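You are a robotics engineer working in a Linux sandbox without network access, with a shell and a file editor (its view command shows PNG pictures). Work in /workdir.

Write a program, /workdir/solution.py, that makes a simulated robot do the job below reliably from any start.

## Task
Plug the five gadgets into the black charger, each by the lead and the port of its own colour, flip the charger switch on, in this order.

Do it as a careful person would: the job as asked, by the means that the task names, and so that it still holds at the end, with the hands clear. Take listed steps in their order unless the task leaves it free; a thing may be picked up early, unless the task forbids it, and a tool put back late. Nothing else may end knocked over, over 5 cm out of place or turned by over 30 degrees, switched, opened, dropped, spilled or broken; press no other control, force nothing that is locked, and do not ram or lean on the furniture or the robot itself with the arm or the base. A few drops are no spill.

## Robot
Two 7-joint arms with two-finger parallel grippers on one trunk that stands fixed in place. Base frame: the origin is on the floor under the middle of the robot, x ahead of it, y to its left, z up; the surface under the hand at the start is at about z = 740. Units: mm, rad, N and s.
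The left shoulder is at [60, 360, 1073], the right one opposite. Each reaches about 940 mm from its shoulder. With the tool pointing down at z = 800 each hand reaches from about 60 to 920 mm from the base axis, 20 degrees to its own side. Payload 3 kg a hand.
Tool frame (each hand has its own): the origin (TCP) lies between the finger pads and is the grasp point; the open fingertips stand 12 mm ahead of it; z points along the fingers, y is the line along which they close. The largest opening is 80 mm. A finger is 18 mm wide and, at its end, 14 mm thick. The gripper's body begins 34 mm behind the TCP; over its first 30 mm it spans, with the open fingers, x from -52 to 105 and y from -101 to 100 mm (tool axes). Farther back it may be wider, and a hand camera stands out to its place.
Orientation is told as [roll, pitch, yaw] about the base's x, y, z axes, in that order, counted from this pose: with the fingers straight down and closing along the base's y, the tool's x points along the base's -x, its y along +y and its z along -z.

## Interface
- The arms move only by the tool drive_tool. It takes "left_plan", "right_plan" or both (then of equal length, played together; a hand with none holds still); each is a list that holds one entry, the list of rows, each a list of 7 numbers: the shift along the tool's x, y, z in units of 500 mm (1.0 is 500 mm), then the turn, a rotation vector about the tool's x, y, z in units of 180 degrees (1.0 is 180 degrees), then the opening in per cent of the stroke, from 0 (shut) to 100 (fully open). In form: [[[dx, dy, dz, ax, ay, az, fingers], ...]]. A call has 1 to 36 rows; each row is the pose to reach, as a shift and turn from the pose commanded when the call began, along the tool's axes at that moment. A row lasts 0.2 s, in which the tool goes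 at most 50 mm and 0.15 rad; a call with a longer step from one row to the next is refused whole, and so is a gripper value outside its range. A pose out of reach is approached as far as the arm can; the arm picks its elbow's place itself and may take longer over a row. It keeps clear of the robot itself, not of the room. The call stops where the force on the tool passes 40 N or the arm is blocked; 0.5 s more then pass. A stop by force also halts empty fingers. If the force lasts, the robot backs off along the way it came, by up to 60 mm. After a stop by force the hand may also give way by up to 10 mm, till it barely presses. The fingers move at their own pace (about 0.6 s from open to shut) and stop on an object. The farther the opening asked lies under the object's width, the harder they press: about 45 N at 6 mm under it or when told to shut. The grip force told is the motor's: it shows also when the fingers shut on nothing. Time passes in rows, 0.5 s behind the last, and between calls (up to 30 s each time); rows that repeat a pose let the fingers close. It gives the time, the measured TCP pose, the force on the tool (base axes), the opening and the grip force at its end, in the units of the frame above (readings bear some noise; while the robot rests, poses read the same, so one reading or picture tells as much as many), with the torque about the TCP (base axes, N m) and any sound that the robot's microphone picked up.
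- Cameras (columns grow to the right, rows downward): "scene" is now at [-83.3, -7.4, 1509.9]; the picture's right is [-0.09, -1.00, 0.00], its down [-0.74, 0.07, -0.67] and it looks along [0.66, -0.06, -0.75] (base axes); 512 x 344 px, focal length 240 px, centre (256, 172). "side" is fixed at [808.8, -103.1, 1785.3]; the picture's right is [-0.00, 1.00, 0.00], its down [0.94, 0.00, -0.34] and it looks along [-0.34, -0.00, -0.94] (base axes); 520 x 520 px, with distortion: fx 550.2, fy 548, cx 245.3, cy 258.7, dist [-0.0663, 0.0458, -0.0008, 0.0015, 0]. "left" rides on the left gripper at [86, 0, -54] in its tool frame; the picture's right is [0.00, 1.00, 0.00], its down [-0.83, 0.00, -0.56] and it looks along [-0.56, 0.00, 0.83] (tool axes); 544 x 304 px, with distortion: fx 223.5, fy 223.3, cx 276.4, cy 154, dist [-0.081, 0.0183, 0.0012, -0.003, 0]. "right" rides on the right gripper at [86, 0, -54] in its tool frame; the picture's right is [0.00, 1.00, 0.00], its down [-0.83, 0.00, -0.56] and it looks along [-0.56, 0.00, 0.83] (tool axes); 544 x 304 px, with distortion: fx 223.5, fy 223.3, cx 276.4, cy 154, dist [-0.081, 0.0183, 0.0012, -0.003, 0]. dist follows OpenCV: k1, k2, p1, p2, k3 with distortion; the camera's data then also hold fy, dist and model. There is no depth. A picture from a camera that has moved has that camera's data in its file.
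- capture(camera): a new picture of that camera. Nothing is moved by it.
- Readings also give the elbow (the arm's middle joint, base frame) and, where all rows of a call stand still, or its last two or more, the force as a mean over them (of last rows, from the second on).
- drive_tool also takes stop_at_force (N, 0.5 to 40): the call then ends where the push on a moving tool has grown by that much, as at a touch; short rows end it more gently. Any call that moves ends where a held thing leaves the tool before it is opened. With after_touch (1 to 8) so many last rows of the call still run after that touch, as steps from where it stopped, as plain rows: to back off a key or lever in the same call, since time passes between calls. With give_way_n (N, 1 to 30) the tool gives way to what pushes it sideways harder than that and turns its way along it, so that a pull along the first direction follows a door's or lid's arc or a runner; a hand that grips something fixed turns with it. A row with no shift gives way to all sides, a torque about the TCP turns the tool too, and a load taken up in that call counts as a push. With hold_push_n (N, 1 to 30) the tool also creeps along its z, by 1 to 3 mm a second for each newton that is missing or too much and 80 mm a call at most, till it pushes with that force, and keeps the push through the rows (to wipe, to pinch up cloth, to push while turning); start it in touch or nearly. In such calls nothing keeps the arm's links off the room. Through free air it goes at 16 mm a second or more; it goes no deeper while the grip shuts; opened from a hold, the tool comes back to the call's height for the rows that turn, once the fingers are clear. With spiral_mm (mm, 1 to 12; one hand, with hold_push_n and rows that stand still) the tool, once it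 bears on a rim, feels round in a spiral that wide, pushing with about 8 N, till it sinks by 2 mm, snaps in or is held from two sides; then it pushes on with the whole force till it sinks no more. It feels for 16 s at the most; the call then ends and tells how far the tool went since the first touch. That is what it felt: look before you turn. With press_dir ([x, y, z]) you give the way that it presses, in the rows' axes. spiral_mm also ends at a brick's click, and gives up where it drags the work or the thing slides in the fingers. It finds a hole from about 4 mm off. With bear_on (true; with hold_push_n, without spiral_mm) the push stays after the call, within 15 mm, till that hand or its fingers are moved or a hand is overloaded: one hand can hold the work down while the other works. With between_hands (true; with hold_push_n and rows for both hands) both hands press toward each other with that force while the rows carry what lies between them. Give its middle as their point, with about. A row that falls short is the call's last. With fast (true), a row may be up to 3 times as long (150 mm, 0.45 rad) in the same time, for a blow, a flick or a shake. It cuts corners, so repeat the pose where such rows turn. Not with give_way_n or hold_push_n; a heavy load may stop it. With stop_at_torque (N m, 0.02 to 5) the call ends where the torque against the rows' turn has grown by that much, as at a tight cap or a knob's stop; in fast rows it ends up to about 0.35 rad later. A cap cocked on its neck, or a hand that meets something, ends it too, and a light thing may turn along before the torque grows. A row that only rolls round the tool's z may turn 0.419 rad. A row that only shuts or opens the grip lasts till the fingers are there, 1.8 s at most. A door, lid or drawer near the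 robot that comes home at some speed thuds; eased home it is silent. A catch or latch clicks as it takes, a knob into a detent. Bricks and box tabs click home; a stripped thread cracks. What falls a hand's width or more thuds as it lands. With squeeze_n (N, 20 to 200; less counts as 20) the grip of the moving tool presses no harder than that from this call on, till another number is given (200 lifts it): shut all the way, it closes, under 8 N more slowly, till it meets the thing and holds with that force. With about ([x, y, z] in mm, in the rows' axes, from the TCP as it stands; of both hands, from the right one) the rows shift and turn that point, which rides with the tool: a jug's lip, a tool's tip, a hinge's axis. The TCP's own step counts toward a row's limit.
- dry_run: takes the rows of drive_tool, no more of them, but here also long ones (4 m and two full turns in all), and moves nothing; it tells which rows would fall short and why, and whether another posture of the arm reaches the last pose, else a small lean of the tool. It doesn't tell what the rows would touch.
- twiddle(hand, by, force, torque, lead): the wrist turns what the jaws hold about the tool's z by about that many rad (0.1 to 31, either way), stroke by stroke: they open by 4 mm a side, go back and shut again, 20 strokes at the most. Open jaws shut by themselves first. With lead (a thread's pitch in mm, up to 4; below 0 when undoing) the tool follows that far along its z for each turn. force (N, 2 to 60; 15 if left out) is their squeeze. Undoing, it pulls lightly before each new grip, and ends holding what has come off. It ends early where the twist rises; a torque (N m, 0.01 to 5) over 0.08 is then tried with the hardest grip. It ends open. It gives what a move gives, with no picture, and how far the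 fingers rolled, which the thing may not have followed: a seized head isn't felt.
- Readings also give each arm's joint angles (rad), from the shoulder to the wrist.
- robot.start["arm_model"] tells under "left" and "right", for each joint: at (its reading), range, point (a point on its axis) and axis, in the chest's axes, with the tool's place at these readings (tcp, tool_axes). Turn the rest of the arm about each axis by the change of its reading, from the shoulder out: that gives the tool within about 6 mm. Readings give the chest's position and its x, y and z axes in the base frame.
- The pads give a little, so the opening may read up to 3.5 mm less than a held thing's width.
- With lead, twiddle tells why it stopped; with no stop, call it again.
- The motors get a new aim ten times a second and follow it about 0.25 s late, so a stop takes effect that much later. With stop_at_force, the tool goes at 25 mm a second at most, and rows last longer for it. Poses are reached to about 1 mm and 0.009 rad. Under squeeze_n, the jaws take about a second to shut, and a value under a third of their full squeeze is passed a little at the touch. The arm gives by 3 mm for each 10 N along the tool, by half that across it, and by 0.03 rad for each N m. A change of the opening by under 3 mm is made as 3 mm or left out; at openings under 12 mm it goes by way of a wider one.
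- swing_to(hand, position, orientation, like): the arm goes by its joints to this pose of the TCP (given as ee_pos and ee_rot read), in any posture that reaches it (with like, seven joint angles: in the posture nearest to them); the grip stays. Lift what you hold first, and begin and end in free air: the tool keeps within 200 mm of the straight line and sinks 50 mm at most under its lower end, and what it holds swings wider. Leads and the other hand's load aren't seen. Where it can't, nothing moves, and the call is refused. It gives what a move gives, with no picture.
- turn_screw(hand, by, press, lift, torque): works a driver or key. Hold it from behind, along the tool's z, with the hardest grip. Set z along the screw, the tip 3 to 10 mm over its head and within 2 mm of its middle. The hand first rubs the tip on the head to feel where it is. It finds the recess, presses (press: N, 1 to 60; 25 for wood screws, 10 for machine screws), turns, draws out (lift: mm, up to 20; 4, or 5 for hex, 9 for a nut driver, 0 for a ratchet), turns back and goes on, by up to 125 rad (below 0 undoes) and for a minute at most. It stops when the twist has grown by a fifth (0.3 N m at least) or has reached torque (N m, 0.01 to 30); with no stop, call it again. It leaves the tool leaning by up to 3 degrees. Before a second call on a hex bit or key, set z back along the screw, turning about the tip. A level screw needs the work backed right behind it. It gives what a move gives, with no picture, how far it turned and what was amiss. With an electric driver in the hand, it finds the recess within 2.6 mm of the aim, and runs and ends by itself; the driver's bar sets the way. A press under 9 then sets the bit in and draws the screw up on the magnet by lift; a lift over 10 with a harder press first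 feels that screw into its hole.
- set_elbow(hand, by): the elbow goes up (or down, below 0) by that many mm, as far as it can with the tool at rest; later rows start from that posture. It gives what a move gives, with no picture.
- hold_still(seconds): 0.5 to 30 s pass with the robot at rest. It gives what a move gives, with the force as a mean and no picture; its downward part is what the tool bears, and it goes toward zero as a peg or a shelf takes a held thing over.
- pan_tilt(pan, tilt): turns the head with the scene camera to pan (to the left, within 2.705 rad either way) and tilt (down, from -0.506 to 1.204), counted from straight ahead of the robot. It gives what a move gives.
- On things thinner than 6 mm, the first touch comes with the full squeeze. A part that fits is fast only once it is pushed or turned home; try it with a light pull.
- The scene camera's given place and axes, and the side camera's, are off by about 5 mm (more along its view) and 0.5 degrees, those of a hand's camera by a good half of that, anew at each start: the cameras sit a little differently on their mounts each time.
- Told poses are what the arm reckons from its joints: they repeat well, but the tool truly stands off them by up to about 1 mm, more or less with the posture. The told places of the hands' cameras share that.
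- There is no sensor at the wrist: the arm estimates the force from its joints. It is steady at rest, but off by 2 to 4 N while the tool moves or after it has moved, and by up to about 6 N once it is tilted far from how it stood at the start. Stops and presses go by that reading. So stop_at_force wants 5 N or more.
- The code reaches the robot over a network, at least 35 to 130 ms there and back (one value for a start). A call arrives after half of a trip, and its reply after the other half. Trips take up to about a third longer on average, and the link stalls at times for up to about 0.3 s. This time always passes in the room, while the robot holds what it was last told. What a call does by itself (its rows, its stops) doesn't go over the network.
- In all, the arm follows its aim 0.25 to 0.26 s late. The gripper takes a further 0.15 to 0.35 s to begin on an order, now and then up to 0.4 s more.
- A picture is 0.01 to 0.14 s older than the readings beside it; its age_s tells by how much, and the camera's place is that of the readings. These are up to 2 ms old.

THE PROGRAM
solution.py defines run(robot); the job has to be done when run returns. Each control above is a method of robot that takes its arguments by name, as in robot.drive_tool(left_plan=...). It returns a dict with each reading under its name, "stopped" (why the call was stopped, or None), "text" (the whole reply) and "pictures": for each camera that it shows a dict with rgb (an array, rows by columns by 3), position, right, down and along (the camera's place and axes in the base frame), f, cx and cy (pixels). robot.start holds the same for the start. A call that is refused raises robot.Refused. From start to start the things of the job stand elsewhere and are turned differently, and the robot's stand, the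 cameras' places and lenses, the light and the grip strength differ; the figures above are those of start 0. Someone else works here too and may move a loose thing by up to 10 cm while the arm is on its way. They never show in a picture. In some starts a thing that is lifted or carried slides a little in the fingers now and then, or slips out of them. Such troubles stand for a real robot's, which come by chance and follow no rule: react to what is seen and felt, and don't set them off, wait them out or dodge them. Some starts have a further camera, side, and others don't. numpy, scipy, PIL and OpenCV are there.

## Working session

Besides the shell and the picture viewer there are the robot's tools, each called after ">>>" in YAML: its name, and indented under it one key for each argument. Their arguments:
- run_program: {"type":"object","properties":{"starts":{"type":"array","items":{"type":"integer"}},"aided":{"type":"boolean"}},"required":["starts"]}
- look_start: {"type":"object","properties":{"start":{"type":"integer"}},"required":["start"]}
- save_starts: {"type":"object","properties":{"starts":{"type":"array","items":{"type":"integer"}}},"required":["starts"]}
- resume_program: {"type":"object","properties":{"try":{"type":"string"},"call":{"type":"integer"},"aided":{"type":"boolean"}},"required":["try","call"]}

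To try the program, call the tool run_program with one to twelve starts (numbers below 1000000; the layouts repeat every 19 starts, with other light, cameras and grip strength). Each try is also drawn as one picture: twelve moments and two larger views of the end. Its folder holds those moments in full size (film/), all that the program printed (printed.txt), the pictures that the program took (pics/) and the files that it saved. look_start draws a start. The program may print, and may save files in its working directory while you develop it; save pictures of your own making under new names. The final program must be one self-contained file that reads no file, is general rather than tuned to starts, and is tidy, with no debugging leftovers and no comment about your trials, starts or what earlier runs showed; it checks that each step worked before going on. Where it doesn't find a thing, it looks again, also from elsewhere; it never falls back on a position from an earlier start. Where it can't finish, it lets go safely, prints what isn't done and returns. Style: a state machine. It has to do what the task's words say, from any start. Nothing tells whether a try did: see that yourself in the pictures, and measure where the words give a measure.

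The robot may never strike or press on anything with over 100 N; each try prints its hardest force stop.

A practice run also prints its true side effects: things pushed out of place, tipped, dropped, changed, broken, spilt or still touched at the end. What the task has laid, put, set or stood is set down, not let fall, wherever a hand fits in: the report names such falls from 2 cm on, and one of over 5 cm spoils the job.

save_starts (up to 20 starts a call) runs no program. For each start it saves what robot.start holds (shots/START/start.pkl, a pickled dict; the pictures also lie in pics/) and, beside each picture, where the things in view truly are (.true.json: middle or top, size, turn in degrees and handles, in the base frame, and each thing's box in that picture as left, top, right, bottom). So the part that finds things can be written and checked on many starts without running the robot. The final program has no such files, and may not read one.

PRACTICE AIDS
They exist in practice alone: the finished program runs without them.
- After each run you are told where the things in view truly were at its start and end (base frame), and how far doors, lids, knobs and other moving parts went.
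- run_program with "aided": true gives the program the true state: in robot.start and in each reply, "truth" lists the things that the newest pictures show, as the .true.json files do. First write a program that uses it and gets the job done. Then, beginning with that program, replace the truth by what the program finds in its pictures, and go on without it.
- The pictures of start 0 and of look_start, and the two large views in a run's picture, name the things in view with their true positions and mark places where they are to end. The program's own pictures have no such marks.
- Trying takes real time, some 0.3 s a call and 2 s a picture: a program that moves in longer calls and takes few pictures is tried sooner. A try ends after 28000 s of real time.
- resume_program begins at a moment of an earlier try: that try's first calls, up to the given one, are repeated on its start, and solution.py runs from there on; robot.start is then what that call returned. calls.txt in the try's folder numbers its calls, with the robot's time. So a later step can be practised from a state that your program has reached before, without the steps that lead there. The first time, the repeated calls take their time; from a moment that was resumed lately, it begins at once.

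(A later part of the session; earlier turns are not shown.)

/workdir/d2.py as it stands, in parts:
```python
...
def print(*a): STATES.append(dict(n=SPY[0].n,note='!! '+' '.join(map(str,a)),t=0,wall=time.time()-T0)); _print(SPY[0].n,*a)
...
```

View /workdir/v/a.png

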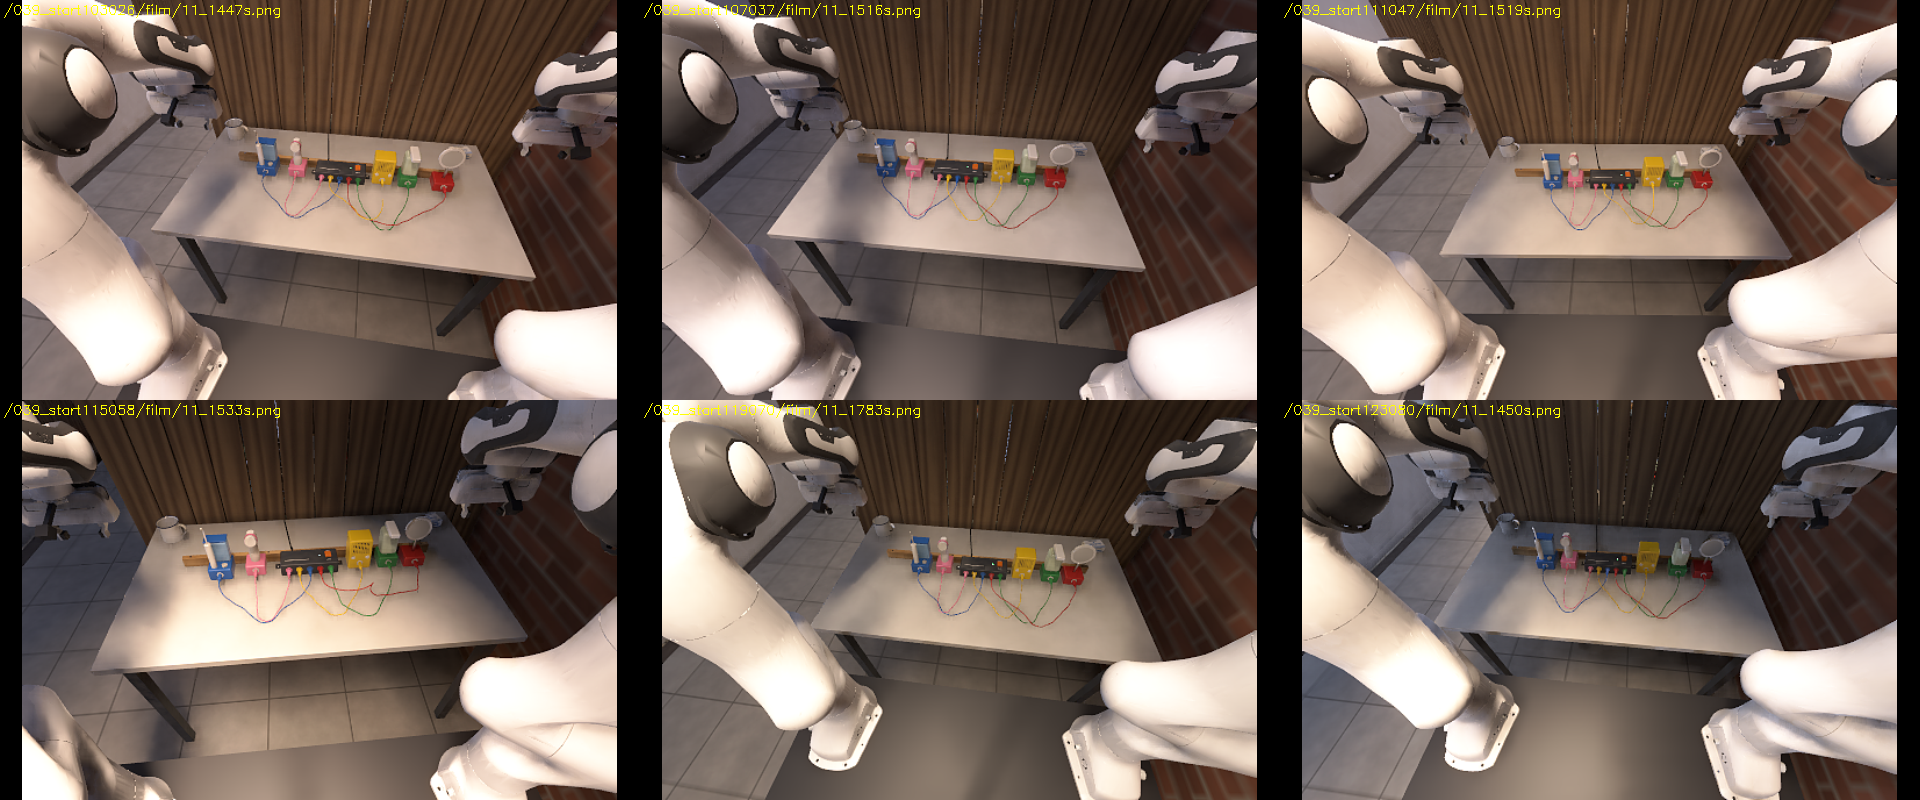

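View /workdir/v/b.png

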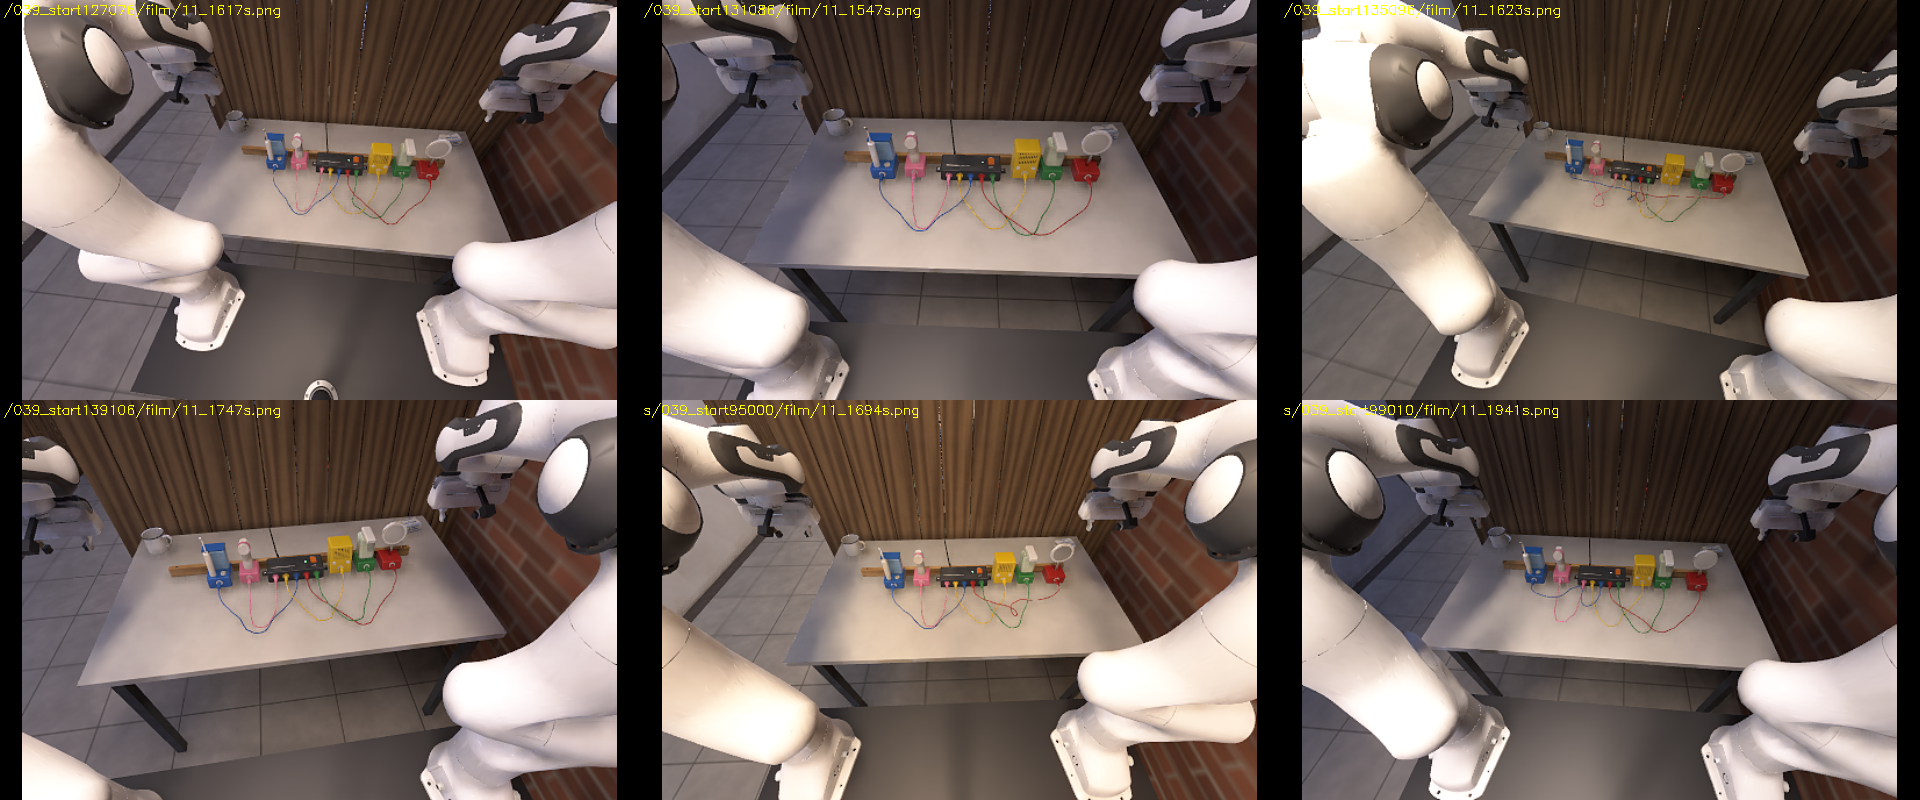

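```bash
cd /workdir && python3 -c "
from glob import glob
import cv2,numpy as np
im=cv2.imread(sorted(glob('runs/039_start135096/film/*.png'))[-1])
cv2.imwrite('v/a.png',cv2.resize(im[120:250,250:480],None,fx=6,fy=6,interpolation=cv2.INTER_CUBIC))
print(cv2.imread('runs/039_start135096/film.png').shape)
"; ls runs/039_start135096/pics | tail -8; for s in 95000 123080 127076 131086; do echo "== $s"; head -2 runs/039_start$s/calls.txt | cut -c1-250; grep -n -i -E "40 N|passed|force on" runs/039_start$s/calls.txt | cut -c1-300 | head; done
```

```text
(1000, 1280, 3)
899_right.json
899_right.png
902_right.json
902_right.png
918_right.json
918_right.png
937_left.json
937_left.png
== 95000
1 0.1 s dry_run
2 2.5 s drive_tool
== 123080
1 0.1 s dry_run
2 2.3 s drive_tool
== 127076
1 0.1 s dry_run
2 2.5 s drive_tool
== 131086
1 0.1 s dry_run
2 2.6 s drive_tool
```

View /workdir/runs/039_start135096/film.png

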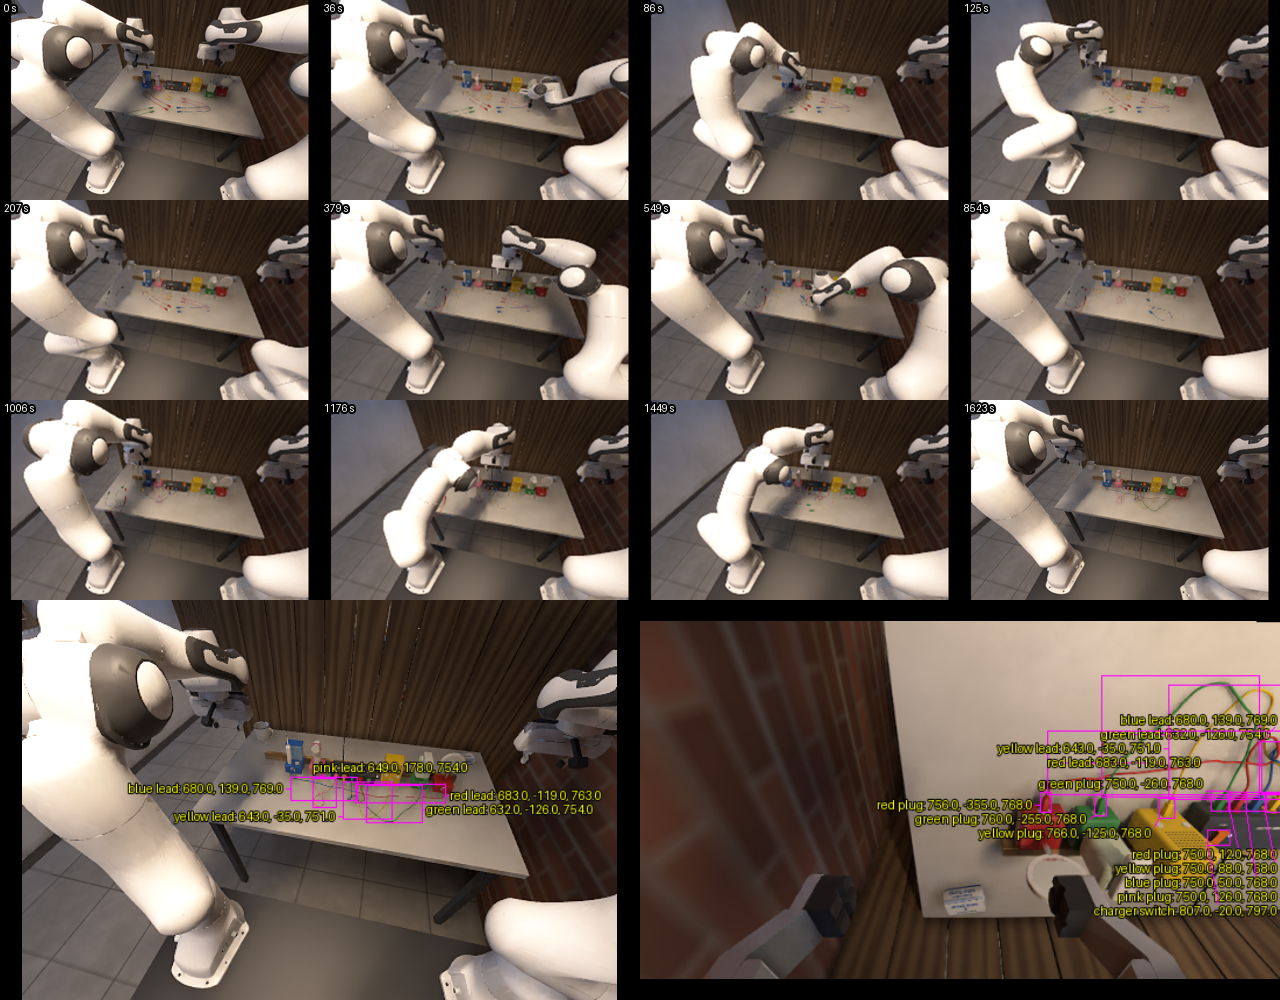

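View /workdir/v/a.png

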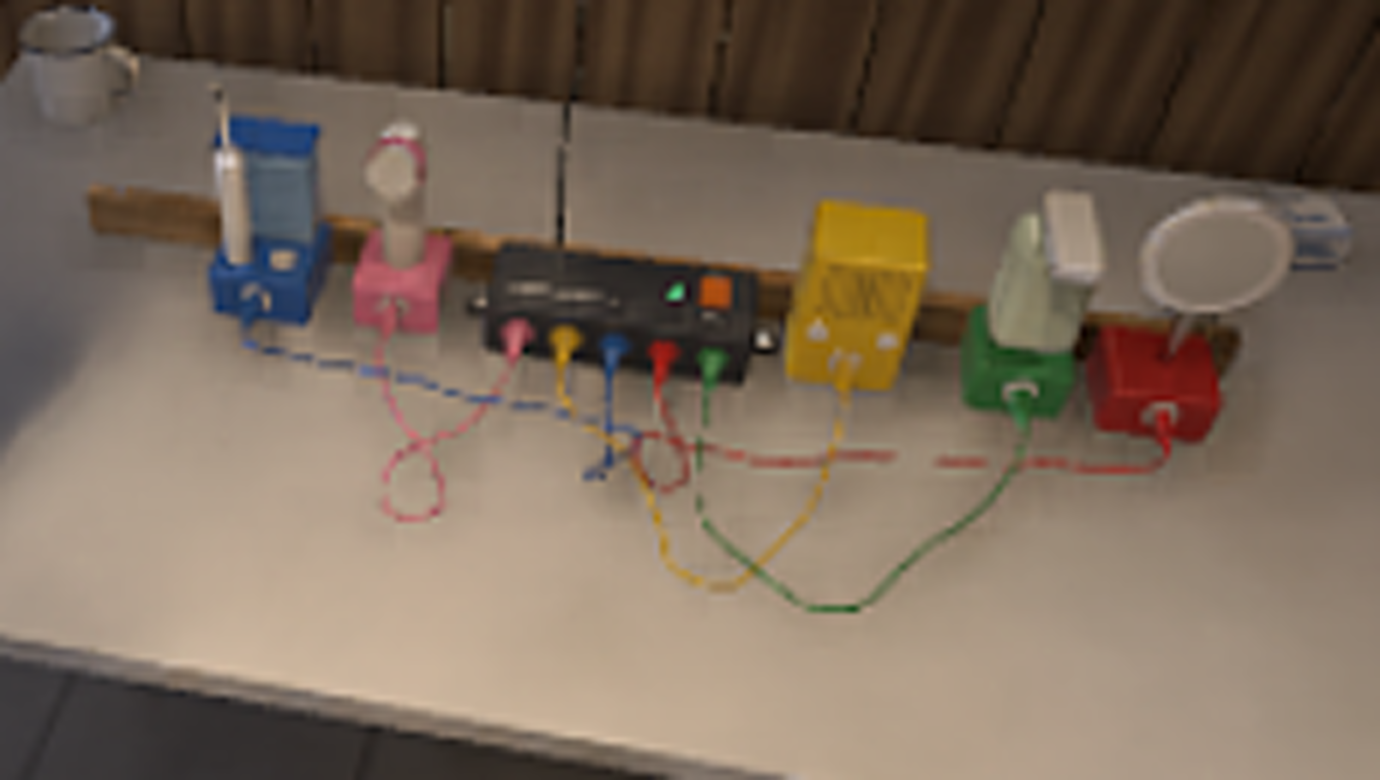

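```bash
cd /workdir && for s in 95000 123080 127076 131086; do echo "== $s"; awk '{$1="";$2="";$3="";print}' runs/039_start$s/calls.txt | cut -c1-80 | sort | uniq -c | sort -rn | head -8; done; python3 -m py_compile solution.py && echo compiles; grep -n -E "open\(|imread|imwrite|pickle|truth" solution.py | head; md5sum solution.py runs/039_start95000/solution.py
```

```text
== 95000
    530    drive_tool
    201    dry_run
    133    capture
     13    swing_to
      9    set_elbow
== 123080
    455    drive_tool
    172    dry_run
    114    capture
     15    swing_to
      9    set_elbow
== 127076
    499    drive_tool
    187    dry_run
    122    capture
     17    swing_to
     14    set_elbow
== 131086
    489    drive_tool
    185    dry_run
    123    capture
     11    swing_to
      9    set_elbow
compiles
83fd6b4eeea85243e0ff2d656b566721  solution.py
83fd6b4eeea85243e0ff2d656b566721  runs/039_start95000/solution.py
```

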